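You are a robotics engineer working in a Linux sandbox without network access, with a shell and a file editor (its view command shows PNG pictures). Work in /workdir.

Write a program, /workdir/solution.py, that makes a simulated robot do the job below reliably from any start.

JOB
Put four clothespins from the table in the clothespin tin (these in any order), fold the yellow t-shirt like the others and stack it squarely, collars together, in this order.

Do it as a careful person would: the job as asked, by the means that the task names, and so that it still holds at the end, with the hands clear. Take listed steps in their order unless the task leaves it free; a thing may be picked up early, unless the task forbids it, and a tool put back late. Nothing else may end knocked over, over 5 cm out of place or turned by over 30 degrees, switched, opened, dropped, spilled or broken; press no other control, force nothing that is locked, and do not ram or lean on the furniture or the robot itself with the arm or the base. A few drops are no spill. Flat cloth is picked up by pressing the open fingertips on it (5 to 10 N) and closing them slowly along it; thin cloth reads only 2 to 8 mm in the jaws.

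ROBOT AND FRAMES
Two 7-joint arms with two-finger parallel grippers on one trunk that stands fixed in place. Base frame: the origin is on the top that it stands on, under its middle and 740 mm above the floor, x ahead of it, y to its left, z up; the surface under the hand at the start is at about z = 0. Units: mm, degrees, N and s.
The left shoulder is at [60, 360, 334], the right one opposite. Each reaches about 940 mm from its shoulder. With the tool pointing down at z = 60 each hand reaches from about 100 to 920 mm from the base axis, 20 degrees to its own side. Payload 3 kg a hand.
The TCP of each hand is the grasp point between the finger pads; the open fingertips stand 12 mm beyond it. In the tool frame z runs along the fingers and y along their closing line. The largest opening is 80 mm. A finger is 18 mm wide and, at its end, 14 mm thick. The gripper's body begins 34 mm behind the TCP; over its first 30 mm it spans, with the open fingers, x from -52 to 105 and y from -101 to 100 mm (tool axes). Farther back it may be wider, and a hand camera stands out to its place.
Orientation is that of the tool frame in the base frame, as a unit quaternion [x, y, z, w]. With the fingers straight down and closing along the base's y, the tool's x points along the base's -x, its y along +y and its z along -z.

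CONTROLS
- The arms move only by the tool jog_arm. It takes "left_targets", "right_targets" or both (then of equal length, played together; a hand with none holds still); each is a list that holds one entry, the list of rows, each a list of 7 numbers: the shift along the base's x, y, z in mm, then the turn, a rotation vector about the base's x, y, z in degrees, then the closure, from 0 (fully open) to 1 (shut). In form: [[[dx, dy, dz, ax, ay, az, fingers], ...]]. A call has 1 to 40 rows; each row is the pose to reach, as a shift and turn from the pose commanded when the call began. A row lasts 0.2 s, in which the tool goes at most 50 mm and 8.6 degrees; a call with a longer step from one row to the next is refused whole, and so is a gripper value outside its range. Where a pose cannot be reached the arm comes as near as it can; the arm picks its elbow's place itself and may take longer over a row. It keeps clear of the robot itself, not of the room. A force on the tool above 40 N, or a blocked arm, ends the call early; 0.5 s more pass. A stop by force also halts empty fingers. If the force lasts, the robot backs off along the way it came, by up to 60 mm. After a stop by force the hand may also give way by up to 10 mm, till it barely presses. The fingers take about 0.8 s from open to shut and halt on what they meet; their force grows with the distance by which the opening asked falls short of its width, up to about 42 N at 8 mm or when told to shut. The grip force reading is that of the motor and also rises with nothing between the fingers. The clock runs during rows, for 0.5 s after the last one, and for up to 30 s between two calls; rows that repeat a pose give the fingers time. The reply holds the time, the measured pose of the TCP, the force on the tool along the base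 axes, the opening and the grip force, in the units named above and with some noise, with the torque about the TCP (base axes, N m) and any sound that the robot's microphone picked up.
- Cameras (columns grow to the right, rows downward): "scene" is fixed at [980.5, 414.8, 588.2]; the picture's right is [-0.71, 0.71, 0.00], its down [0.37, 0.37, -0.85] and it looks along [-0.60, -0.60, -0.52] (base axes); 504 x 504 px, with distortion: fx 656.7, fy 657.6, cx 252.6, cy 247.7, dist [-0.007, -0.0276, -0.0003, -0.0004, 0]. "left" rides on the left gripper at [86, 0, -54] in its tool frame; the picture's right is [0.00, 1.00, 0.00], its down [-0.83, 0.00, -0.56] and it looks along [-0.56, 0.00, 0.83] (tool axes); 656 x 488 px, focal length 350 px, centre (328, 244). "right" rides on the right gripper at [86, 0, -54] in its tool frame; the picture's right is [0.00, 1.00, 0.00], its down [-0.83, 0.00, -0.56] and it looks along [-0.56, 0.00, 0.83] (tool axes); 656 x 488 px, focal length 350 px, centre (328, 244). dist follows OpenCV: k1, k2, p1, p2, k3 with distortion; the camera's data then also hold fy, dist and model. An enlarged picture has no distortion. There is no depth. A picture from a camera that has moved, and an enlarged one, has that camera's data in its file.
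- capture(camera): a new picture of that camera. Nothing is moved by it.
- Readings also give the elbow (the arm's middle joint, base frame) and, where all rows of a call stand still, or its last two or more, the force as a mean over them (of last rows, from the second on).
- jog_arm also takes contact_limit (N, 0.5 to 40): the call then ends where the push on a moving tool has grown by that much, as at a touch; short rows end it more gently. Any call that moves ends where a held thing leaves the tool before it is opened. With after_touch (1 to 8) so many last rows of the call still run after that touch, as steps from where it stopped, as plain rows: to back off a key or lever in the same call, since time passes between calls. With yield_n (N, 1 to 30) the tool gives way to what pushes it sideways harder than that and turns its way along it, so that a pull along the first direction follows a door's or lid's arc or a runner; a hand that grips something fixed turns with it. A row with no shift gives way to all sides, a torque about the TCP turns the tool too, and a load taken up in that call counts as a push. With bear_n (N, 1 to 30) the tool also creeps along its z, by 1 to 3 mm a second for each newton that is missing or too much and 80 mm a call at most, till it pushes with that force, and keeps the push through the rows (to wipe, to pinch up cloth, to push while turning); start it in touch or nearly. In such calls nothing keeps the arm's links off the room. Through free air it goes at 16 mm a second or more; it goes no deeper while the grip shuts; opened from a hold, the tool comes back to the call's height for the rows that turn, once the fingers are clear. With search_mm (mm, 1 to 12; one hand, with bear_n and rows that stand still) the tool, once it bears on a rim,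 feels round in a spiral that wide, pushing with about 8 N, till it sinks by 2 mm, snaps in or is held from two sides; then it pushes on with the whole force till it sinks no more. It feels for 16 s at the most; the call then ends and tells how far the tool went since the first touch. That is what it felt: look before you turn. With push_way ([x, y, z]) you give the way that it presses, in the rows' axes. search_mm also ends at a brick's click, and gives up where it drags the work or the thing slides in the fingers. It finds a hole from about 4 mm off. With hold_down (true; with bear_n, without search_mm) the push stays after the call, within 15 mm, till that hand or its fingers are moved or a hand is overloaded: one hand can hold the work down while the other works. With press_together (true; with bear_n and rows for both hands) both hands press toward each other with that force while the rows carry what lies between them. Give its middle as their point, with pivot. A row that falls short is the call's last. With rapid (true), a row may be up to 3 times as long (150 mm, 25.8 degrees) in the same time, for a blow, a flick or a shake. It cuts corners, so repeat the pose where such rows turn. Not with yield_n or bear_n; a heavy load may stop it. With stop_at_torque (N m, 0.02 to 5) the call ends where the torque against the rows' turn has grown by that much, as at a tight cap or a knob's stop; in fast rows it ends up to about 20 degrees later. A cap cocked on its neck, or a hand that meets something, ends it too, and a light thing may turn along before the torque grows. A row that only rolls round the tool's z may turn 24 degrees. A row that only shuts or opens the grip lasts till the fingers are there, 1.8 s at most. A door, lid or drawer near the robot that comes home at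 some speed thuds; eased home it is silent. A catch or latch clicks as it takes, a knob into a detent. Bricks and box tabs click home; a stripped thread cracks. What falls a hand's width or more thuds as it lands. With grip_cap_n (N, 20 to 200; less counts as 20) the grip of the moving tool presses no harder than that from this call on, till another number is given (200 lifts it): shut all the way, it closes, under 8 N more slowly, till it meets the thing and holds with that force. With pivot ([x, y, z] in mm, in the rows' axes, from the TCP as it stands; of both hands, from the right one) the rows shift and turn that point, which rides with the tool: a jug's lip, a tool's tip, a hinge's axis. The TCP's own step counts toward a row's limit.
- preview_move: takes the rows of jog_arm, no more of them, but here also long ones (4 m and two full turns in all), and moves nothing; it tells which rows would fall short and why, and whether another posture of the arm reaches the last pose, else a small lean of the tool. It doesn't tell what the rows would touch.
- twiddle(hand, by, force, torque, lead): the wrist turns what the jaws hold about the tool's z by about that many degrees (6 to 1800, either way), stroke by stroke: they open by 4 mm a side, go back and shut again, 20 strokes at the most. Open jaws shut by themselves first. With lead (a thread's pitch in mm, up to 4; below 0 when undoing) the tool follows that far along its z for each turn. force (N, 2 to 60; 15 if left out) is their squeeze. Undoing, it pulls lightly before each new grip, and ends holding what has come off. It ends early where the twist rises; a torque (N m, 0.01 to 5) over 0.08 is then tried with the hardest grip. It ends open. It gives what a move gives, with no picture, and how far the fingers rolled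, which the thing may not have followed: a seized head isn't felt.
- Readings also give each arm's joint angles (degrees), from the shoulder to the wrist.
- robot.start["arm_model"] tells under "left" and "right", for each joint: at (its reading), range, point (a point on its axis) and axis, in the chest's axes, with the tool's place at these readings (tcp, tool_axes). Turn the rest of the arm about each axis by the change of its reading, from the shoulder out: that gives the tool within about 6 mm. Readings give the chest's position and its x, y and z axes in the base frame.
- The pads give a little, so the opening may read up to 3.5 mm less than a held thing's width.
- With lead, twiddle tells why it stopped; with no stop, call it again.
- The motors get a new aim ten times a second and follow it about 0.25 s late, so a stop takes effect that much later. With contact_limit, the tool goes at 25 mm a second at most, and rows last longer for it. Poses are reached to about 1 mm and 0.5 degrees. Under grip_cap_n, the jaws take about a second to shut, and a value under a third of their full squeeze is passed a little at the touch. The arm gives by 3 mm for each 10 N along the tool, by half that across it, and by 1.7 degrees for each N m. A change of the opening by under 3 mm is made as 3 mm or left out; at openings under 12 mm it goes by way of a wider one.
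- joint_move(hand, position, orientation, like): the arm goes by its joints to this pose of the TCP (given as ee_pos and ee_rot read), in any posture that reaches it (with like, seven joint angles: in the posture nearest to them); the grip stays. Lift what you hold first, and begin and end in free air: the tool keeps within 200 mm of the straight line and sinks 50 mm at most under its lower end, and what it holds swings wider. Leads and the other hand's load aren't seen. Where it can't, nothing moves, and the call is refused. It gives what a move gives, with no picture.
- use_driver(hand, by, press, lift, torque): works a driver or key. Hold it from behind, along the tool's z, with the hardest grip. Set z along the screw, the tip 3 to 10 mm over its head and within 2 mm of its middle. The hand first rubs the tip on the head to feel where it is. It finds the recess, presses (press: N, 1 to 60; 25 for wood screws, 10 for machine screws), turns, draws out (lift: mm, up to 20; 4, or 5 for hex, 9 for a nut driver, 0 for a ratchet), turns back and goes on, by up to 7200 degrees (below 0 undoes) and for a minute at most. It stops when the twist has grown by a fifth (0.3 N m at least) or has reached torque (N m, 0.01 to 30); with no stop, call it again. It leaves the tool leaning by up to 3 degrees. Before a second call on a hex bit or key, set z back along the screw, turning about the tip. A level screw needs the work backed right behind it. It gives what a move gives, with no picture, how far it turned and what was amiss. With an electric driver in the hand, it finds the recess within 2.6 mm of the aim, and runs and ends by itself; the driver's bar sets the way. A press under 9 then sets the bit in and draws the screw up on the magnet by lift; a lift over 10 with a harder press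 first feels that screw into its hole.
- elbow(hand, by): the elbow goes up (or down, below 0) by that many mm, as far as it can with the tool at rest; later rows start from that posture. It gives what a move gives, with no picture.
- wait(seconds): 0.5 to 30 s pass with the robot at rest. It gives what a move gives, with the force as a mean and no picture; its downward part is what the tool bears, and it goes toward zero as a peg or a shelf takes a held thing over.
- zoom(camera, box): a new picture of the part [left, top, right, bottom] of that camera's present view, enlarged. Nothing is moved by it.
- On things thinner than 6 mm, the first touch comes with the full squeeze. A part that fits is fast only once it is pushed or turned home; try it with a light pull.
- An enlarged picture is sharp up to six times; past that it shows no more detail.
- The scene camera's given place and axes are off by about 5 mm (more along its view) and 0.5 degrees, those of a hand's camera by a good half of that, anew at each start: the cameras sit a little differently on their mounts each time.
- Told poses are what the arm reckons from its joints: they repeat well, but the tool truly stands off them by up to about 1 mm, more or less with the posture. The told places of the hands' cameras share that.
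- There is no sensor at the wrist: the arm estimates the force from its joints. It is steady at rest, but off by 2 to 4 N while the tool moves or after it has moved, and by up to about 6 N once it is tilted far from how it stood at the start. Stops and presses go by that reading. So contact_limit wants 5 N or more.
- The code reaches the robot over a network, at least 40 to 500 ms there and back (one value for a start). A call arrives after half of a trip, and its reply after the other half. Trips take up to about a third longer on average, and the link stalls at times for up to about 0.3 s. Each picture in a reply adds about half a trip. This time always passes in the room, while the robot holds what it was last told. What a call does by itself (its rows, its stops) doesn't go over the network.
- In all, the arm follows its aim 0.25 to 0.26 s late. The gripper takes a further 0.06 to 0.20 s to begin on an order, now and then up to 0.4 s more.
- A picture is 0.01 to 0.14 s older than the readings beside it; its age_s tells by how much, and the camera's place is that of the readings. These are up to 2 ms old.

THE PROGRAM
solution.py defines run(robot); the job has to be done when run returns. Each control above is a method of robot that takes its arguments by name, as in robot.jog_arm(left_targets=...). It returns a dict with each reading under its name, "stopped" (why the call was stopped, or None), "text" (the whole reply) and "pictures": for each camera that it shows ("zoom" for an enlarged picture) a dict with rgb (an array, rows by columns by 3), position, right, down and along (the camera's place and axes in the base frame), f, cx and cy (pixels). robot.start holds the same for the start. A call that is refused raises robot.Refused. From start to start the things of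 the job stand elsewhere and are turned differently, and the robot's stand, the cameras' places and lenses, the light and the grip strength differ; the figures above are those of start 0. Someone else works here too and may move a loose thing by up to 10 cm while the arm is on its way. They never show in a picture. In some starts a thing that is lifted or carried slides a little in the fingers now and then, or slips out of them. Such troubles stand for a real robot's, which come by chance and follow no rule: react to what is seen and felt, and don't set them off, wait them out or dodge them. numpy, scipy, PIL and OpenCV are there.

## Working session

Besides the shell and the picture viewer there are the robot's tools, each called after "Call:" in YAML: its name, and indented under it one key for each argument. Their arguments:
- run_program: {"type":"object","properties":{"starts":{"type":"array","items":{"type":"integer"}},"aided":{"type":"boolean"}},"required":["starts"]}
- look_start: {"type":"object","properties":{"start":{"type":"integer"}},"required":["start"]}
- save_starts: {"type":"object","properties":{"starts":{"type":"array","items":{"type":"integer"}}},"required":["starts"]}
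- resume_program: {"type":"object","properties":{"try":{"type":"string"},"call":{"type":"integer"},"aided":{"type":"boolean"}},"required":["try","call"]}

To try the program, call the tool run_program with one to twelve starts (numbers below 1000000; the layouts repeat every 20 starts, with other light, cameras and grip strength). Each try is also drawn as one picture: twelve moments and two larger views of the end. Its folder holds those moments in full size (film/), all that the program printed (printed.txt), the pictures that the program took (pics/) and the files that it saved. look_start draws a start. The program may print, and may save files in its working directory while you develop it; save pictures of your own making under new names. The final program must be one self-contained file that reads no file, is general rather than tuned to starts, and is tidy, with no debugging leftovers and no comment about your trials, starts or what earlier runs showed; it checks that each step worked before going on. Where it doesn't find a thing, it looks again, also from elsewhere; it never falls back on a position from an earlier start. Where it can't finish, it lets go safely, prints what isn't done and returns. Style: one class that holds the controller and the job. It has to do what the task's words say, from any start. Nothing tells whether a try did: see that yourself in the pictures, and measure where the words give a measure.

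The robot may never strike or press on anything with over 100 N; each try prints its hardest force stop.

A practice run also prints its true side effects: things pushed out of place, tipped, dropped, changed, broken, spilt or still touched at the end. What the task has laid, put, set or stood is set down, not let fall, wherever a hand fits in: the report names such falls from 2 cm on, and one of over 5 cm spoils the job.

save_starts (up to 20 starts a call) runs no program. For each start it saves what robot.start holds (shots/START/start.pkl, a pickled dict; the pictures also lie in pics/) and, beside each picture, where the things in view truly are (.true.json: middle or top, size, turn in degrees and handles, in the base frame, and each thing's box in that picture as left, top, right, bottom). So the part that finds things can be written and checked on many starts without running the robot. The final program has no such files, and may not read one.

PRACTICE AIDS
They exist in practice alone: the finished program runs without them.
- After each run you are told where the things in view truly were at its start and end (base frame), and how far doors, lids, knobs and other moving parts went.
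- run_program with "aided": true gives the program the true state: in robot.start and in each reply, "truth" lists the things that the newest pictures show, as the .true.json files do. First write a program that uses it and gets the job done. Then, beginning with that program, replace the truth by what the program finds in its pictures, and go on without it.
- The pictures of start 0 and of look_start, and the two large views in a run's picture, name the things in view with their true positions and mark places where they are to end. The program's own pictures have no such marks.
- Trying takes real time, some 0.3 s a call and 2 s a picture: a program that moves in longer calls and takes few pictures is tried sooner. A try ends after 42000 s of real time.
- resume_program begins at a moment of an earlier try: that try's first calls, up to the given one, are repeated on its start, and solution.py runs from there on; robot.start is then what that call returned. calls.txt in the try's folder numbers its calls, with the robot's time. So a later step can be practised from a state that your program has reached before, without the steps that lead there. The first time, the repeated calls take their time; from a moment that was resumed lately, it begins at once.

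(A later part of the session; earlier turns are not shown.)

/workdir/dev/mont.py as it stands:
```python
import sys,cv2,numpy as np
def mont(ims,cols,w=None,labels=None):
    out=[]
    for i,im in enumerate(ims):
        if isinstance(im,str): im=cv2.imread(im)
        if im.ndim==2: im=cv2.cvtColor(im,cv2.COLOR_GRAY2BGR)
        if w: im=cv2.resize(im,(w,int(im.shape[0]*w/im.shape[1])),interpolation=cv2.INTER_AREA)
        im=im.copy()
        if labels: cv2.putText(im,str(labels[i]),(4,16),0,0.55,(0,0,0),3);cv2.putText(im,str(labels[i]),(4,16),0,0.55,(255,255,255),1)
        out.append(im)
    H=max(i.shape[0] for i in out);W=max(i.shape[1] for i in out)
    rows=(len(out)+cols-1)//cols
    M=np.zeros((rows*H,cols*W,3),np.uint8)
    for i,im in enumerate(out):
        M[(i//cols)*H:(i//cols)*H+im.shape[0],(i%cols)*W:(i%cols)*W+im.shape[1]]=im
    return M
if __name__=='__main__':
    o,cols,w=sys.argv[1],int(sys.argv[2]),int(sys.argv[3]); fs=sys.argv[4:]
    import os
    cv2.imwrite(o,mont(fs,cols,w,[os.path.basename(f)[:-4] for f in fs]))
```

```bash
cd /workdir; cat dev/fake.py dev/arm.py dev/act.py
```

```text
import numpy as np,cv2,pickle,json,os
from scipy.spatial.transform import Rotation as Rot
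from cloth import *
from arm import arm,gap
from act import Act
H2=('left','right'); CAM=np.array([86.,0,-54]); AX=np.array([[0,1,0],[-.827,0,-.562],[-.562,0,.827]])
def way(a): return np.array([np.cos(np.radians(a)),np.sin(np.radians(a))])
def boxmesh(c,a,sz,z0,z1,col,off=(0,0)):
    u,v=way(a),way(a+90); P=np.array([[*(c+u*(off[0]+i*sz[0]/2)+v*(off[1]+j*sz[1]/2)),z] for z in (z0,z1) for i,j in ((-1,-1),(1,-1),(1,1),(-1,1))])
    T=[[4,5,6],[4,6,7]]+[t for k in range(4) for t in ([k,(k+1)%4,k+4],[(k+1)%4,(k+1)%4+4,k+4])]
    return P,np.c_[np.array(col)*np.r_[[.8]*4,[1]*4][:,None],np.zeros(8)],np.array(T)
class Fake:
    class Refused(Exception): pass
    def __init__(s,seed,pins=True,heap=True,verbose=False,**par):
        s.rs=rs=np.random.RandomState(seed); s.seed=seed; s.verbose=verbose
        s.a=Act(**{**dict(c=rs.uniform(10,14),mut=rs.uniform(.45,.7),mu=rs.uniform(.35,.5)),**par}); s.c=c=s.a.c
        th=json.load(open(f'/workdir/shots/{seed%20}/pics/000_scene.true.json'))['things']
        for cam in ('left','right'): th+=[t for t in json.load(open(f'/workdir/shots/{seed%20}/pics/000_{cam}.true.json'))['things'] if all(t.get('centre')!=u.get('centre') for u in th)]
        get=lambda n,d:([[np.array(t['centre'][:2]),t['yaw'],0] for t in th if t['name']==n and 'centre' in t] or [d])
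        s.pins=get('clothespin',None) if pins else []; s.tin=get('clothespin tin',[np.array([400.,-170]),90,0])[0]; s.pile=get('folded blue t-shirt',[np.array([520.,480]),90,0])[0]; s.pile[1]+=90
        if not pins: s.tin=[np.array([345.,-350]),0,0]
        if heap:
            f=f'/tmp/heaps/{seed}.pkl'
            if not os.path.exists(f):
                a=s.a; r2=np.random.RandomState(seed); a.grab('l',c.x[r2.randint(c.nv)]); a.go(l=[0,0,560],speed=450); a.rest(0.4); a.go(l=[r2.randn()*20,r2.randn()*20,110],speed=300); a.free(); a.rest(0.6)
                os.makedirs('/tmp/heaps',exist_ok=True); pickle.dump(c.x,open(f,'wb'))
            c.x[:]=pickle.load(open(f,'rb')); c.v[:]=0; c.x[:,:2]+=[495,150]-c.x[:,:2].mean(0)
        st=pickle.load(open(f'/workdir/shots/{seed%20}/start.pkl','rb'))
        s.p={h:np.array(st[h+'_ee_pos']) for h in H2}; s.R={h:Rot.from_quat(st[h+'_ee_rot']) for h in H2}; s.w={h:80. for h in H2}; s.held={h:None for h in H2}
        s.t=0; s.awake=0; s.n=0; s.pics=[]; s.notes=[]; s.film=[]; s.cost=0
        s.start=s.reply(); s.start['pictures']={h:dict(st['pictures'][h]) for h in H2}
        for h in H2: r=s.start['pictures'][h]['rgb'].copy(); r[:,328:]=r[:,328:0:-1]; s.start['pictures'][h]['rgb']=r
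    def note(s,m):
        if not s.notes or s.notes[-1][:2]!=(s.n,m.split()[0]): s.notes.append((s.n,m.split()[0],m)); s.verbose and print('   !!',s.n,m)
    def reply(s,stopped=None):
        r=dict(stopped=stopped,text='',clock=round(s.t,1),pictures={})
        for h in H2:
            r.update({h+'_ee_pos':s.p[h].tolist(),h+'_ee_rot':s.R[h].as_quat().tolist(),h+'_grip_width':s.w[h],h+'_wrist_force':[0,0,0],h+'_grip_force':0,h+'_joint angles':[0]*7,h+'_elbow':arm(h,s.p[h][None],s.R[h].as_matrix()[None])[2]['E'][0].tolist()})
        return r
    def local(s,o,p): return np.array([(p[:2]-o[0])@way(o[1]),(p[:2]-o[0])@way(o[1]+90)])
    def yaw(s,h): x=-s.R[h].as_matrix()[:,0]; return np.degrees(np.arctan2(x[1],x[0]))
    def grip(s,h,w):
        p=s.p[h]; c=s.c
        if s.held[h] is not None:
            if w>s.w[h]+3:
                if s.held[h][0]=='cloth': c.w[s.held[h][1]]=1; s.awake=0.7
                elif s.held[h][0]=='pin': s.held[h][1][2]=4 if abs(s.local(s.tin,p)[1])<35 else 0
                s.held[h]=None; s.w[h]=w
            return
        if w<s.w[h]:
            for o in s.pins:
                if w<16 and p[2]<26 and o[2]==0 and (abs(s.local(o,p))<(45,8)).all(): s.held[h]=('pin',o,s.local(o,p)*[1,0],o[1]-s.yaw(h)); s.w[h]=15; return
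            l=s.local(s.tin,p)
            if w<3 and p[2]<58 and abs(l[0])<65 and abs(abs(l[1])-41)<10: s.held[h]=('tin',s.tin,l,s.tin[1]-s.yaw(h)); s.w[h]=1; return
            if w<6<=s.w[h]:
                L=s.R[h].inv().apply(c.x[:,:3]-p); i=np.nonzero((np.hypot(L[:,0]/12,L[:,1]/16)<1)&(L[:,2]<16)&(c.w>0))[0]
                if len(i): s.held[h]=('cloth',i,L[i]); c.w[i]=0; s.w[h]=2.5; return
        s.w[h]=w
    def advance(s,goal,dur=0.2):
        c=s.c; n=int(round(dur*100)); act=[h for h in H2 if s.held[h] and s.held[h][0]=='cloth']
        if act: s.awake=max(s.awake,dur)
        if s.awake>0:
            c.boxes([((340,155),0,(780,1130),0),(s.pile[0],s.pile[1],(229,189),42),(s.tin[0],s.tin[1],(150,85),50)])
            for h in act:
                p,R=goal.get(h,(s.p[h],s.R[h])); _,i,L=s.held[h]; c.v[i,:3]=(R.apply(L)+p-c.x[i,:3])/dur
            for k in range(n): c.step()
            s.awake-=dur; s.cost+=dur*20
            if s.awake<=0 and not act: c.v[:]=0
        else: s.cost+=dur*7
        for h,(p,R) in goal.items():
            s.p[h],s.R[h]=p,R; k=s.held[h]
            if k and k[0]!='cloth':
                o=k[1]; o[1]=s.yaw(h)+k[3]; o[0]=p[:2]-k[2][0]*way(o[1])-k[2][1]*way(o[1]+90)
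                if k[0]=='pin': o[2]=p[2]-16
        s.t+=dur
        if goal:
            M={h:arm(h,s.p[h][None],s.R[h].as_matrix()[None]) for h in H2}; g=gap(M['left'][0],M['right'][0])[0]
            if g<30: s.note(f'gap {g:.0f} {s.p["left"].round()} {s.p["right"].round()}')
            for h in goal:
                if M[h][1][0]<0: s.note(f'slack {h} {M[h][1][0]:.0f} {s.p[h].round()} '+str({k:round(float(v[0])) for k,v in M[h][2].items() if k!='E'}))
                X=s.R[h].apply([[x,y,-34] for x,y in [(-52,0),(105,0),(105,25),(105,-25),(60,0)]+[(x,y) for x in (-32,32) for y in (-100,-60,0,60,100)]]+[[x,y*(s.w[h]/2+12),12] for x in (-9,9) for y in (-1,1)])+s.p[h]
                for q in X:
                    if q[2]<-3 and q[0]<730: s.note(f'table {h} {q.round()}')
                    if q[2]<42 and (abs(s.local(s.pile,q))<(117,97)).all(): s.note(f'pile {h} {q.round()}')
                for q in (X[:-4] if s.p[h][2]>20 and (abs(s.local(s.tin,s.p[h]))<(75,50)).all() else X):
                    if q[2]<52 and (abs(s.local(s.tin,q))<(78,46)).all(): s.note(f'tin {h} {q.round()}')
    def taut(s):
        if all(s.held[h] and s.held[h][0]=='cloth' for h in H2):
            A,B=(s.c.UV[s.held[h][1],:2] for h in H2); return np.linalg.norm(A[:,None]-B,axis=-1).min()+22
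        return 1e9
    def jog_arm(s,left_targets=None,right_targets=None,contact_limit=None,bear_n=None,rapid=False,**o):
        s.n+=1; T={h:np.array(t[0]) for h,t in zip(H2,(left_targets,right_targets)) if t is not None}; k=3 if rapid else 1
        for t in T.values():
            assert t.shape[1]==7 and 1<=len(t)<=40 and len(t)==len(next(iter(T.values()))); f=np.vstack([np.zeros(7),t]); r=Rot.from_rotvec(f[:,3:6],degrees=True)
            if np.linalg.norm(np.diff(f[:,:3],axis=0),axis=1).max()>50*k or np.degrees((r[1:]*r[:-1].inv()).magnitude()).max()>8.6*k or t[:,6].min()<0 or t[:,6].max()>1: raise s.Refused('step')
        if bear_n:
            def low(h): return 12+42*(abs(s.local(s.pile,s.p[h]))<(115,95)).all()+1.0*(np.linalg.norm(s.c.x[:,:2]-s.p[h][:2],axis=1)<12).sum()/2
            s.advance({h:(np.r_[s.p[h][:2],low(h)],s.R[h]) for h in T},0.4)
        base={h:(s.p[h],s.R[h]) for h in T}; stop=None
        for i in range(len(next(iter(T.values())))):
            g={h:(base[h][0]+t[i,:3],Rot.from_rotvec(t[i,3:6],degrees=True)*base[h][1]) for h,t in T.items()}
            if contact_limit:
                p0=dict(s.p); n=int(max(np.linalg.norm(g[h][0]-p0[h]) for h in T)/5)+1
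                for j in range(1,n+1):
                    s.advance({h:(p0[h]+(g[h][0]-p0[h])*j/n,g[h][1]) for h in T})
                    if np.linalg.norm(s.p['left']-s.p['right'])>s.taut()+10 and len(T)==2: stop='touch'
                    if s.held['right'] and s.held['right'][0]=='pin' and s.p['right'][2]<min(22+14*sum(q[2]==4 for q in s.pins),50) and g['right'][0][2]<p0['right'][2]: stop='touch'
                    if stop: break
                if stop: break
            else:
                still=all(np.linalg.norm(g[h][0]-s.p[h])<1e-6 for h in T)
                if still:
                    for h,t in T.items(): s.grip(h,80*(1-t[i,6]))
                s.advance(g,0.7 if still else 0.2)
                if np.linalg.norm(s.p['left']-s.p['right'])>s.taut()+30: s.note(f'overstretch {np.linalg.norm(s.p["left"]-s.p["right"])-s.taut():.0f}')
            for h,t in T.items(): s.grip(h,80*(1-t[i,6]))
        s.advance({},0.7); return s.reply(stop)
    def elbow(s,hand,by): return s.reply()
    def wait(s,seconds): s.advance({},seconds); return s.reply()
    def render(s,cam,W=656,H=488):
        c=s.c; ms=[cloth_mesh(c,cam['position'])]
        g=np.array([[x,y,0] for x in np.linspace(-50,730,27) for y in np.linspace(-410,720,38)]); T=[[i*38+j,i*38+j+1,i*38+38+j+d] if d else [i*38+j,i*38+39+j,i*38+38+j] for i in range(26) for j in range(37) for d in (0,1)]
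        ms.append((g,np.c_[np.array([190,145,108])*(1+.04*np.sin(g[:,:1]*.7)),0*g[:,0]],np.array(T)))
        ms+=[boxmesh(o[0],o[1],(106,16),o[2],o[2]+16,(240,228,190)) for o in s.pins]
        t=s.tin; red=(200,65,55); ms+=[boxmesh(t[0],t[1],(146,81),0,4,red)]+[boxmesh(t[0],t[1],(150,3),0,50,red,(0,k*41)) for k in (1,-1)]+[boxmesh(t[0],t[1],(3,85),0,50,red,(k*73.5,0)) for k in (1,-1)]
        o=s.pile; ms+=[boxmesh(o[0]-6,o[1],(229,189),0,21,(70,110,70)),boxmesh(o[0],o[1],(229,189),21,42,(80,120,165)),boxmesh(o[0],o[1],(6,80),42,43,(55,85,120),(70,0))]
        zb,out,idb=draw(cam,ms,W,H); im=out[...,:3].copy(); im[idb<0]=(120,110,95); m=(idb>=0)&(idb<len(c.T))
        d=np.where(m,1/np.maximum(zb,1e-6),0); db=cv2.GaussianBlur(d,(0,0),4)/np.maximum(cv2.GaussianBlur(m.astype(f32),(0,0),4),1e-3)
        im[m]=shirt_colour(out[m][:,:2],c.panel[idb[m]]==1)*out[m][:,2:3]*np.clip(1-(d-db)[m]*0.06,0.4,1)[:,None]
        return np.clip(im+s.rs.randn(H,W,3)*2,0,255).astype(np.uint8)
    def truth(s):
        c=s.c; P=lambda u,v:c.x[c.near(u,v),:3].astype(float).round().tolist()
        return [dict(name='yellow t-shirt',own_corners=[P(-172,0),P(172,0),P(248,355),P(-248,355)],neck=P(0,425),lies_open=0)]
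    def capture(s,camera):
        if camera=='scene': return dict(pictures={})
        s.n+=1; s.advance({},0.4); R=s.R[camera]; A=R.apply(AX)
        cam=dict(position=s.p[camera]+R.apply(CAM),right=A[0],down=A[1],along=A[2],f=350.,cx=328.,cy=244.); cam['rgb']=s.render(cam); s.pics.append((s.n,cam['rgb']))
        return dict(pictures={camera:cam},truth=s.truth(),text='',stopped=None)
    def zoom(s,camera,box): return dict(pictures={'zoom':None})
import numpy as np
SIDE={'left':1,'right':-1}
def nrm(v): return v/np.maximum(np.linalg.norm(v,axis=-1,keepdims=True),1e-9)
def dot(a,b): return (a*b).sum(-1,keepdims=True)
HAND_BALLS=np.array([[0,-68,-66,40],[0,-23,-66,40],[0,23,-66,40],[0,68,-66,40],[-32,0,-58,26],[88,0,-58,26],[55,0,-85,22],[0,0,-12,26],[0,0,-120,52],[0,0,-165,56],[0,0,-215,56],[0,0,-245,50]],float)
def arm(hand,p,R):
    """p (n,3), R (n,3,3) -> balls (n,k,4), slack (n,) of reach/joint limits (>0 ok)"""
    S=np.array([60,360*SIDE[hand],333.]); z=R[:,:,2]; P7=p-207*z; up=np.array([0,0,1.])
    u=nrm((P7-S)*[1,1,0])
    for _ in range(4):
        W=P7-88*u; d=np.linalg.norm(W-S,axis=1,keepdims=True); e=(W-S)/d
        n=nrm(np.cross(up,e)); v=np.cross(e,n)
        a=(326.6**2-392.8**2+d*d)/(2*d); E=S+a*e+np.sqrt(np.maximum(326.6**2-a*a,0))*v
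        f=nrm(W-E); f=0.978*f+0.21*np.cross(n,f)
        k=np.cross(f,z); k=nrm(k*np.sign(dot(k,n))+0.1*n); u=nrm(np.cross(z,k))
    j6=np.degrees(np.arctan2(dot(np.cross(f,z),k),dot(f,z)))[:,0]
    yaw=np.degrees(np.arctan2(dot(R[:,:,0],k),dot(-R[:,:,0],u)))[:,0]
    j7=(-yaw*SIDE[hand]+209+0)%360-209
    slack=np.min([d[:,0]-215,705-d[:,0],3*(j6+25),3*(170-j6),3*(112-j7),3*(j7+200)],axis=0)
    pts=[S*[1,1,0.25]+0*p,S*[1,1,0.62]+0*p,S+0*p,(S+E)/2,E,E*.75+W*.25,(E+W)/2,E*.25+W*.75,W]
    rad=[95,80,95,75,85,70,65,75,75]
    B=np.concatenate([np.stack(pts,1),p[:,None]+np.einsum('nij,kj->nki',R,HAND_BALLS[:,:3])],1)
    return np.concatenate([B,np.broadcast_to(np.r_[rad,HAND_BALLS[:,3]][None,:,None],B.shape[:2]+(1,))],2),slack,dict(E=E,j6=j6,j7=j7,d=d[:,0])
def gap(A,B):
    D=np.linalg.norm(A[:,:,None,:3]-B[:,None,:,:3],axis=-1)-A[:,:,None,3]-B[:,None,:,3]
    return D.min((1,2))
from cloth import *
from mont import mont
class Act:
    def __init__(s,**k): s.c=Cloth(**k); s.H={}; s.t=0
    def hold(s,h,idx): s.H[h]=idx; s.c.w[idx]=0; s.c.v[idx]=0
    def patch(s,u,v,r=13): return np.nonzero(np.linalg.norm(s.c.UV[:,:2]-[u,v],axis=1)<r)[0]
    def grab(s,h,p,zmin=-9,r=13):
        x=s.c.x; i=np.nonzero((np.linalg.norm(x[:,:2]-p[:2],axis=1)<r)&(x[:,2]>zmin))[0]
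        if len(i): s.hold(h,i)
        return len(i)
    def pos(s,h): return s.c.x[s.H[h],:3].mean(0).astype(float)
    def free(s,*hs):
        for h in hs or list(s.H): s.c.w[s.H.pop(h)]=1
    def go(s,speed=235,turn={},dur=None,**g):
        c=s.c; d=dur or max(0.1,max(np.linalg.norm(np.array(p)-s.pos(h)) for h,p in g.items())/speed); n=max(1,int(d*100))
        V={h:(np.array(g[h])-s.pos(h))/n*100 if h in g else np.zeros(3) for h in s.H}
        for k in range(n):
            for h,i in s.H.items():
                c.v[i,:3]=V[h]+np.cross(np.radians(turn.get(h,np.zeros(3)))/n*100,c.x[i,:3]-s.pos(h))
            c.step()
        s.t+=d
    def rest(s,t): s.go(dur=t)
    def top(s,W=400): m=s.c.x[:,:3].mean(0)*[1,1,0]; return view(s.c,m+[0,0,550],m,f=350*W/400,W=W,H=W)
    def side(s,a=0): m=s.c.x[:,:3].mean(0); return view(s.c,m+[550*np.cos(a),550*np.sin(a),0],m)
```

```bash
cd /workdir; cat dev/cloth.py; cat dev/lib.py | head -100
```

```text
import numpy as np,cv2
from scipy.spatial import Delaunay
from jit import Comp
f32=np.float32;i32=np.int32
GRID='''
    for c in range(32769): cell[c]=0
    for t in range({n}):
        p=({cen})
        cen[t]=p
        q=p*0.0555+1000.0
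        c=((int(X(q))&31)*32+(int(Y(q))&31))*32+(int(Z(q))&31)
        own[t]=c
        cell[c]+=1
    for c in range(32768): cell[c+1]+=cell[c]
    for t in range({n}):
        c=own[t]
        cell[c]-=1
        items[cell[c]]=t
        sc[cell[c]]=cen[t]
'''
NEAR='''
        q=(p-{r})*0.0555+1000.0
        q2=(p+{r})*0.0555+1000.0
        for gx in range(int(X(q)),int(X(q2))+1):
         for gy in range(int(Y(q)),int(Y(q2))+1):
          for gz in range(int(Z(q)),int(Z(q2))+1):
           c=((gx&31)*32+(gy&31))*32+(gz&31)
           for k in range(cell[c],cell[c+1]):
            d=sc[k]-p
            if dot(d,d)>{r}*{r}: continue
            t=items[k]
'''
detect=Comp('''def f(x:V,vel:V,nv:i,T:I,nt:i,E:I,ne:i,cell:I,own:I,items:I,cen:V,sc:V,CI:I,CW:V,CN:V,h:f,win:f,mx:i):
    m=0'''+GRID.format(n='nt',cen='(x[T[3*t]]+x[T[3*t+1]]+x[T[3*t+2]])*0.33333')+'''
    for i in range(nv):
        p=x[i]'''+NEAR.format(r='13.5')+'''
            a=T[3*t]
            b=T[3*t+1]
            e=T[3*t+2]
            if a==i or b==i or e==i or m>=mx: continue
            e1=x[b]-x[a]
            e2=x[e]-x[a]
            r=p-x[a]
            n=cross(e1,e2)
            nn=1.0/(dot(n,n)+0.001)
            u=dot(cross(r,e2),n)*nn
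            if u<-0.08: continue
            v=dot(cross(e1,r),n)*nn
            if v<-0.08 or u+v>1.08: continue
            n=n*sqrt(nn)
            s=dot(r,n)
            if s<0.0: n=-n
            if abs(s)>h+1.2+max(0.0,win*1.3*dot(vel[a]*(1.0-u-v)+vel[b]*u+vel[e]*v-vel[i],n)): continue
            CI[4*m]=i
            CI[4*m+1]=a
            CI[4*m+2]=b
            CI[4*m+3]=e
            CW[m]=vec(1.0,u+v-1.0,-u,-v)
            CN[m]=n
            m+=1'''+GRID.format(n='ne',cen='(x[E[2*t]]+x[E[2*t+1]])*0.5')+'''
    for j in range(ne):
        p=cen[j]
        i=E[2*j]
        a=E[2*j+1]
        e1=x[a]-x[i]
        l1=dot(e1,e1)'''+NEAR.format(r='12.5')+'''
            if t<=j: continue
            b=E[2*t]
            e=E[2*t+1]
            if b==i or b==a or e==i or e==a or m>=mx: continue
            e2=x[e]-x[b]
            r=x[b]-x[i]
            n=cross(e1,e2)
            nn=dot(n,n)
            if nn<l1*dot(e2,e2)*0.04+0.01: continue
            nn=1.0/nn
            u=dot(cross(r,e2),n)*nn
            if u<0.0 or u>1.0: continue
            v=dot(cross(r,e1),n)*nn
            if v<0.0 or v>1.0: continue
            n=n*sqrt(nn)
            s=dot(r,n)
            if s>0.0: n=-n
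            if abs(s)>h+1.2+max(0.0,win*1.3*dot(vel[b]*(1.0-v)+vel[e]*v-vel[i]*(1.0-u)-vel[a]*u,n)): continue
            CI[4*m]=i
            CI[4*m+1]=a
            CI[4*m+2]=b
            CI[4*m+3]=e
            CW[m]=vec(1.0-u,u,v-1.0,-v)
            CN[m]=n
            m+=1
    return m
''')
FOUR='''
            a={I}[4*k]
            b={I}[4*k+1]
            c={I}[4*k+2]
            e={I}[4*k+3]
            q={W}[k]
            d=x[a]*X(q)+x[b]*Y(q)+x[c]*Z(q)+x[e]*W(q)
'''
APPLY='''
            x[a]+=d*X(g)
            x[b]+=d*Y(g)
            x[c]+=d*Z(g)
            x[e]+=d*W(g)
'''
solve=Comp('''def f(x:V,xp:V,vel:V,nor:V,w:F,nv:i,E:I,L:F,ne:i,BI:I,BW:V,nb:i,CI:I,CW:V,CN:V,m:i,gnd:V,nbox:i,n:i,dt:f,h:f,mu:f,mut:f,drag:f,damp:f,comp:f):
    for it in range(n):
        for i in range(nv):
            xp[i]=x[i]
            v=vel[i]
            if w[i]>0.0:
                v=v*(1.0-damp*dt)-nor[i]*(dot(v,nor[i])*drag*dt)-vec(0.0,0.0,9810.0)*dt
                v=v*min(1.0,1500.0/sqrt(dot(v,v)+1.0))
            x[i]+=v*dt
        for k in range(nb):'''+FOUR.format(I='BI',W='BW')+'''
            g=-q*vec(w[a],w[b],w[c],w[e])'''+APPLY+'''
        for k in range(ne):
            a=E[2*k]
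            b=E[2*k+1]
            d=x[b]-x[a]
            pen=1.0-L[k]/sqrt(dot(d,d)+0.0001)
            d=d*(max(pen*0.9,pen*comp)/(w[a]+w[b]+0.00001))
            x[a]+=d*w[a]
            x[b]-=d*w[b]
        for k in range(m):'''+FOUR.format(I='CI',W='CW')+'''
            nn=CN[k]
            pen=h-dot(d,nn)
            if pen<=0.0: continue
            pen=min(pen,0.6)
            g=q*vec(w[a],w[b],w[c],w[e])
            den=dot(g,q)+W(g)*W(q)
            if den<0.05: continue
            t=d-(xp[a]*X(q)+xp[b]*Y(q)+xp[c]*Z(q)+xp[e]*W(q))
            t-=nn*dot(t,nn)
            d=(nn*pen-t*min(1.0,mu*pen/sqrt(dot(t,t)+0.000000001)))/den'''+APPLY+'''
        for k in range(nbox):
          q=gnd[3*k]
          g=gnd[3*k+1]
          hs=gnd[3*k+2]
          g2=vec(-Y(g),X(g),0.0)
          for i in range(nv):
            d=x[i]-q
            if Z(d)>Z(hs)+10.0 or w[i]==0.0: continue
            d=vec(dot(d,g),dot(d,g2),Z(d))
            d=d-max(min(d,hs),-hs)
            pen=dot(d,d)
            if pen>100.0: continue
            d=g*X(d)+g2*Y(d)+vec(0.0,0.0,Z(d)+0.001)
            nn=d/sqrt(dot(d,d))
            pen=min(10.0-sqrt(pen),3.0)
            t=x[i]-xp[i]
            t-=nn*dot(t,nn)
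            x[i]+=nn*pen-t*min(1.0,mut*pen/sqrt(dot(t,t)+0.000000001))
        for i in range(nv):
            vel[i]=(x[i]-xp[i])/dt
    return 0
''')
normals=Comp('''def f(x:V,nor:V,nv:i,T:I,nt:i):
    for i in range(nv): nor[i]=0.0
    for t in range(nt):
        a=T[3*t]
        b=T[3*t+1]
        c=T[3*t+2]
        n=cross(x[b]-x[a],x[c]-x[a])
        nor[a]+=n
        nor[b]+=n
        nor[c]+=n
    for i in range(nv): nor[i]=nor[i]/sqrt(dot(nor[i],nor[i])+0.001)
    return 0
''')
raster=Comp('''def f(P:V,A:V,T:I,nt:i,zb:F,out:V,idb:I,wd:i,ht:i):
    for t in range(nt):
        a=P[T[3*t]]
        b=P[T[3*t+1]]
        c=P[T[3*t+2]]
        if min(Z(a),min(Z(b),Z(c)))<=0.0: continue
        lo=max(min(a,min(b,c))+0.999,0.0)
        hi=min(max(a,max(b,c)),vec(float(wd-1),float(ht-1),0.0))
        if X(hi)<0.0 or Y(hi)<0.0: continue
        ar=Z(cross(b-a,c-a))
        if abs(ar)<0.0001: continue
        for py in range(int(Y(lo)),int(Y(hi))+1):
            for px in range(int(X(lo)),int(X(hi))+1):
                r=vec(float(px),float(py),0.0)-a
                u=Z(cross(r,c-a))/ar
                v=Z(cross(b-a,r))/ar
                if u<0.0 or v<0.0 or u+v>1.0: continue
                w0=(1.0-u-v)*Z(a)
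                u=u*Z(b)
                v=v*Z(c)
                z=w0+u+v
                k=py*wd+px
                if z>zb[k]:
                    zb[k]=z
                    idb[k]=t
                    out[k]=(A[T[3*t]]*w0+A[T[3*t+1]]*u+A[T[3*t+2]]*v)/z
    return 0
''')
def seg(a,b,h):
    a=np.array(a,float);b=np.array(b,float);n=max(1,round(np.linalg.norm(b-a)/h)); return [a+(b-a)*i/n for i in range(n+1)]
PAT=dict(hem=(172,0),pit=(172,285),cuff_lo=(197,268),cuff_hi=(248,355),shoulder=(162,412),hps=(60,440),back=18,front=58,apple=265)
def shirt(h=15,P=PAT):
    verts={};UV=[];T=[];panel=[]
    def vid(p,key):
        k=(round(p[0],2),round(p[1],2),key)
        if k not in verts: verts[k]=len(UV);UV.append((p[0],p[1],key))
        return verts[k]
    for key,depth in ((1,P['front']),(-1,P['back'])):
        nx,ny=P['hps']; th=np.linspace(0,np.pi/2,7 if key==1 else 5)
        neck=[np.array([nx*np.cos(t),ny-depth*np.sin(t)]) for t in th] if key==1 else [np.array([nx*(1-i/4),ny-depth*(1-(1-i/4)**2)]) for i in range(5)]
        half=[(p,0) for p in seg((0,0),P['hem'],h)[:-1]]+[(p,1) for p in seg(P['hem'],P['pit'],h)[:-1]+seg(P['pit'],P['cuff_lo'],h)]+[(p,0) for p in seg(P['cuff_lo'],P['cuff_hi'],h)[1:-1]]+[(p,1) for p in seg(P['cuff_hi'],P['shoulder'],h)[:-1]+seg(P['shoulder'],P['hps'],h)]+[(p,0) for p in neck[1:]]
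        ring=half+[(p*[-1,1],s) for p,s in half[-2:0:-1]]
        poly=np.array([p for p,s in ring],f32); pts=[p for p,s in ring]; ids=[vid(p,0 if s else key) for p,s in ring]
        for j,y in enumerate(np.arange(h*.87,460,h*.87)):
            for x in (np.arange(-20,21)+0.5*(j%2))*h:
                if cv2.pointPolygonTest(poly,(x,y),True)>0.5*h: pts.append(np.array([x,y]));ids.append(vid((x,y),key))
        pts=np.array(pts);ids=np.array(ids)
        for t in Delaunay(pts).simplices:
            a,b,c=pts[t]; ar=(b-a)[0]*(c-a)[1]-(b-a)[1]*(c-a)[0]
            if abs(ar)>8 and cv2.pointPolygonTest(poly,tuple(pts[t].mean(0)),True)>0.5:
                T.append(ids[t] if ar*key>0 else ids[t[::-1]]);panel.append(key)
    return np.array(UV),np.array(T,i32),np.array(panel)
class Cloth:
    def __init__(s,c=10.,mu=0.45,mut=0.55,drag=6.,damp=1.5,h=2.4,comp=0.15):
        s.UV,s.T,s.panel=shirt(); UV=s.UV[:,:2]; s.nv=n=len(UV); s.par=(h,mu,mut,drag,damp,comp); s.dt=0.001
        ed={}
        for t in s.T:
            for k in range(3): ed.setdefault(tuple(sorted((t[k],t[(k+1)%3]))),[]).append(t[(k+2)%3])
        keys=list(ed); np.random.RandomState(1).shuffle(keys)
        s.E=np.array(keys,i32); s.L=np.linalg.norm(UV[s.E[:,0]]-UV[s.E[:,1]],axis=1).astype(f32); BI=[];BW=[]
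        for a,b in keys:
            o=ed[(a,b)]
            if len(o)!=2 or o[0]==o[1]: continue
            e=UV[b]-UV[a]; l=np.linalg.norm(e); e/=l; q=np.zeros(4); A=0
            for k in (0,1):
                r=UV[o[k]]-UV[a]; t=r@e; hh=max(abs(r[0]*e[1]-r[1]*e[0]),4); q[2+k]=-l/hh; q[0]+=(l-t)/hh; q[1]+=t/hh; A+=l*hh/2
            al=c**3*9810*1.5/A*(q@q)/170*s.dt**2*(0.5 if s.UV[a,2]==0==s.UV[b,2] else 1)
            BI.append([a,b,*o]);BW.append(q*np.sqrt(al/(1+al)/(q@q)))
        s.BI=np.array(BI,i32);s.BW=np.array(BW,f32)
        s.x=np.zeros((n,4),f32); s.x[:,:2]=UV; s.x[:,2]=s.UV[:,2]*1.6+4
        s.xp=s.x.copy();s.v=np.zeros((n,4),f32);s.nor=s.v.copy();s.w=np.ones(n,f32);s.boxes([((0,0),0,(9000,9000),0)])
        M=40000;ne=len(s.E); s.buf=(np.zeros(32770,i32),np.zeros(ne,i32),np.zeros(ne,i32),np.zeros((ne,4),f32),np.zeros((ne,4),f32)); s.C=(np.zeros((M,4),i32),np.zeros((M,4),f32),np.zeros((M,4),f32)); s.M=M
    def boxes(s,B):
        s.gnd=np.array([r for c,a,sz,top in B for r in ([c[0],c[1],top-109,0],[np.cos(np.radians(a)),np.sin(np.radians(a)),0,0],[sz[0]/2-9,sz[1]/2-9,100,0])],f32)
    def step(s,n=10):
        normals(s.x,s.nor,s.nv,s.T,len(s.T))
        s.m=detect(s.x,s.v,s.nv,s.T,len(s.T),s.E,len(s.E),*s.buf,*s.C,s.par[0],n*s.dt,s.M)
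        solve(s.x,s.xp,s.v,s.nor,s.w,s.nv,s.E,s.L,len(s.E),s.BI,s.BW,len(s.BI),*s.C,s.m,s.gnd,len(s.gnd)//3,n,s.dt,*s.par)
    def near(s,u,v,side=None):
        d=np.linalg.norm(s.UV[:,:2]-[u,v],axis=1)+(0 if side is None else 100*(s.UV[:,2]==-side)); return int(d.argmin())
_tex=None
def shirt_colour(uv,front):
    col=np.tile(np.array([215,185,62],f32),(len(uv),1)); d=uv-[0,PAT['apple']]
    col[front&(np.hypot(d[:,0]/31,d[:,1]/38)<1)]=(225,85,62); col[front&(np.hypot(d[:,0]-9,d[:,1]-50)<10)]=(110,170,60)
    return col
def draw(cam,meshes,W=656,H=488):
    zb=np.zeros(W*H,f32);out=np.zeros((W*H,4),f32);idb=np.full(W*H,-1,i32)
    X=np.concatenate([m[0] for m in meshes]);A=np.concatenate([m[1] for m in meshes]).astype(f32);off=np.cumsum([0]+[len(m[0]) for m in meshes])
    T=np.concatenate([m[2]+o for m,o in zip(meshes,off)]).astype(i32)
    d=X-cam['position'];z=d@cam['along'];iz=np.where(z>8,1/np.maximum(z,8),-1)
    P=np.c_[cam['cx']+cam['f']*(d@cam['right'])*iz,cam['cy']+cam['f']*(d@cam['down'])*iz,iz,0*z].astype(f32)
    raster(P,A,T,len(T),zb,out,idb,W,H); return zb.reshape(H,W),out.reshape(H,W,4),idb.reshape(H,W)
def cloth_mesh(c,eye):
    normals(c.x,c.nor,c.nv,c.T,len(c.T)); n=c.nor[:,:3]*np.sign(((eye-c.x[:,:3])*c.nor[:,:3]).sum(1,keepdims=True))
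    sh=0.55+0.5*np.clip(n@np.array([0.35,-0.2,0.91]),0,1)
    return (c.x[:,:3].astype(float),np.c_[c.UV[:,:2],sh,0*sh],c.T)
def view(c,pos,look,f=350,W=400,H=400):
    al=np.array(look,float)-pos;al/=np.linalg.norm(al);r=np.cross(al,[0,0,1]) if abs(al[2])<.95 else np.array([0,1.,0]);r/=np.linalg.norm(r)
    cam=dict(position=np.array(pos,float),along=al,right=r,down=np.cross(al,r),f=f,cx=W/2,cy=H/2)
    zb,o,idb=draw(cam,[cloth_mesh(c,cam['position'])],W,H); m=idb>=0; im=np.full((H,W,3),(170,120,85),f32)
    d=np.where(m,1/np.maximum(zb,1e-6),0); db=cv2.GaussianBlur(d,(0,0),4)/np.maximum(cv2.GaussianBlur(m.astype(f32),(0,0),4),1e-3)
    im[m]=shirt_colour(o[m][:,:2],c.panel[idb[m]]==1)*o[m][:,2:3]*np.clip(1-(d-db)[m]*0.06,0.4,1)[:,None]
    return np.clip(im,0,255).astype(np.uint8)[...,::-1]
import numpy as np, time, cv2, pickle
from scipy.spatial.transform import Rotation as Rot, Slerp
from arm import arm,gap
np.set_printoptions(precision=0,suppress=True,linewidth=200)
DOWN = Rot.from_quat([0,1,0,0])
CAM=np.array([86.,0,-54])
def pose(yaw=0,pitch=0,roll=0):
    return Rot.from_euler('ZYX',[yaw,pitch,roll],degrees=True)*DOWN
def unit(v): v=np.asarray(v,float); return v/np.linalg.norm(v)
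def rays(pic,uv):
    uv=np.asarray(uv,float)
    return ((uv[...,:1]-pic['cx'])/pic['f'])*pic['right']+((uv[...,1:]-pic['cy'])/pic['f'])*pic['down']+pic['along']
def project(pic,P):
    d=np.asarray(P,float)-pic['position']; z=d@pic['along']; z=np.where(z>1,z,1e-3)
    return np.stack([pic['cx']+pic['f']*(d@pic['right'])/z,pic['cy']+pic['f']*(d@pic['down'])/z],-1)
def on_plane(pic,uv,z=0):
    r=rays(pic,uv); return pic['position']+r*((z-pic['position'][2])/r[...,2:])
def yellow(rgb):
    a=np.log(cv2.GaussianBlur(rgb,(0,0),0.8).astype(np.float32)+6)
    rg=a[...,0]-a[...,1]; gb=a[...,1]-a[...,2]
    return ((gb-rg>0.42)&(rg>-0.1)&(rg<0.35)&(rgb.max(-1)>40)).astype(np.uint8)
def biggest(m):
    n,l,st,_=cv2.connectedComponentsWithStats(m)
    return (l==1+np.argmax(st[1:,4])).astype(np.uint8) if n>1 else m
class C:
    def __init__(s,robot):
        s.r=robot; s.last=robot.start; s.t0=time.time(); s.n=0
        s.grip={h:float(s.last[h+'_grip_width']<40) for h in ('left','right')}
    def pos(s,h): return np.array(s.last[h+'_ee_pos'],float)
    def rot(s,h): return Rot.from_quat(s.last[h+'_ee_rot'])
    def width(s,h): return s.last[h+'_grip_width']
    def jog(s,**kw):
        t=time.time(); c=s.last['clock']; s.last=s.r.jog_arm(**kw); s.n+=1
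        hs=[h for h in ('left','right') if h+'_targets' in kw]
        print(f"#{s.n} {len(kw[hs[0]+'_targets'][0])}r t={s.last['clock']} real {time.time()-t:.0f}",s.last['stopped'] or '',*[f"{h[0]} {s.pos(h)} w{s.width(h)} F{np.array(s.last[h+'_wrist_force'])}" for h in hs],flush=True)
    def path(s,legs,**opt):
        """legs: list of dict(left=(p,R,g),right=...,step=mm,rows=n)"""
        hs=[h for h in ('left','right') if any(h in l for l in legs)]
        cur={h:(s.pos(h),s.rot(h),s.grip[h]) for h in hs}; seq=[]
        for l in legs:
            n=l.get('rows',1); goal={}; k=3 if opt.get('rapid') else 1
            for h in hs:
                g=(tuple(l.get(h,()))+(None,)*3)[:3]
                goal[h]=tuple(c if v is None else v for c,v in zip(cur[h],g))
                n=max(n,int(np.ceil(max(np.linalg.norm(goal[h][0]-cur[h][0])/l.get('step',47*k),np.degrees((goal[h][1]*cur[h][1].inv()).magnitude())/(8*k)))))
            for i in range(1,n+1):
                t=i/n
                seq.append({h:(cur[h][0]+(np.array(goal[h][0],float)-cur[h][0])*t,Rot.from_rotvec((goal[h][1]*cur[h][1].inv()).as_rotvec()*t)*cur[h][1],cur[h][2]+(goal[h][2]-cur[h][2])*t) for h in hs})
            cur={h:(np.array(goal[h][0],float),)+goal[h][1:] for h in hs}
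        base={h:(s.pos(h),s.rot(h)) for h in hs}
        M={h:arm(h,np.array([r[h][0] if h in r else s.pos(h) for r in seq]),np.array([(r[h][1] if h in r else s.rot(h)).as_matrix() for r in seq])) for h in ('left','right')}
        G=gap(M['left'][0],M['right'][0]); sl=min(M[h][1].min() for h in hs)
        if G.min()<40 or sl<10: print('   model gap',G.min().round(),'slack',sl.round())
        if G.min()<5: raise RuntimeError('too close')
        for i in range(0,len(seq),40):
            part=seq[i:i+40]
            s.jog(**{h+'_targets':[[[*map(float,r[h][0]-base[h][0]),*map(float,(r[h][1]*base[h][1].inv()).as_rotvec(degrees=True)),float(r[h][2])] for r in part]] for h in hs},**opt)
            for h in hs: s.grip[h]=part[-1][h][2]; base[h]=part[-1][h][:2]
            if s.last['stopped']: return False
        for h in hs:
            e=np.linalg.norm(s.pos(h)-cur[h][0]); a=np.degrees((s.rot(h)*cur[h][1].inv()).magnitude())
            if (e>6 or a>3) and 'bear_n' not in opt: print('   SHORT',h,round(e),round(a),s.last[h+'_joint angles'],s.extra())
            if e>25: raise RuntimeError('short')
        return True
    def extra(s): return ' | '.join(l for l in s.last['text'].split('\n') if not l.startswith(('left_','right_','clock','chest','left joints','right joints')))
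    def move(s,step=None,rows=1,opt={},**g):
        l=dict(g,rows=rows)
        if step: l['step']=step
        return s.path([l],**opt)
    def look(s,cam):
        r=s.r.capture(camera=cam); s.n+=1
        for o in r.get('truth',[]):
            if o['name']=='yellow t-shirt': s.truth=o; print(f'#{s.n} look',cam,'own',np.array(o['own_corners']).astype(int).tolist(),'neck',o['neck'],'open',o['lies_open'])
        return r['pictures'][cam]
    def wait(s,t): s.last=s.r.wait(seconds=t); s.n+=1
    def cam_pose(s,campos,yaw,pitch):
        R=pose(yaw,pitch); return (np.array(campos,float)-R.apply(CAM),R)

def wrap(a,p=360): return (a+p/2)%p-p/2
def closing(dirv,tilt=0):
    """tool down, fingers closing along dirv"""
    return pose(wrap(np.degrees(np.arctan2(dirv[1],dirv[0]))-90,180))
def pinch(c,spots,opening=40,force=7,hover=70,extra=()):
    """spots: hand->(xy,R)"""
    g=1-opening/80
    legs=list(extra)+[{h:(np.r_[p[:2],hover],R,g) for h,(p,R) in spots.items()},{h:(np.r_[p[:2],17],) for h,(p,R) in spots.items()}]
    c.path(legs)
    rows=[[0]*6+[g]]*3+[[0]*6+[1-w/80] for w in (opening*0.68,opening*0.36,0)]
    c.jog(**{h+'_targets':[rows] for h in spots},bear_n=force)
    for h in spots: c.grip[h]=1
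    print('   text:',c.last['text'].split('clock')[0][:200], [c.last[h+'_grip_force'] for h in spots])
def table_mask(pic):
    m=yellow(pic['rgb']); v,u=np.nonzero(m); P=on_plane(pic,np.c_[u,v],3)
    bad=(P[:,0]<0)|(P[:,0]>730)|(P[:,1]<-400)|(P[:,1]>720); m[v[bad],u[bad]]=0
    return biggest(m)
```

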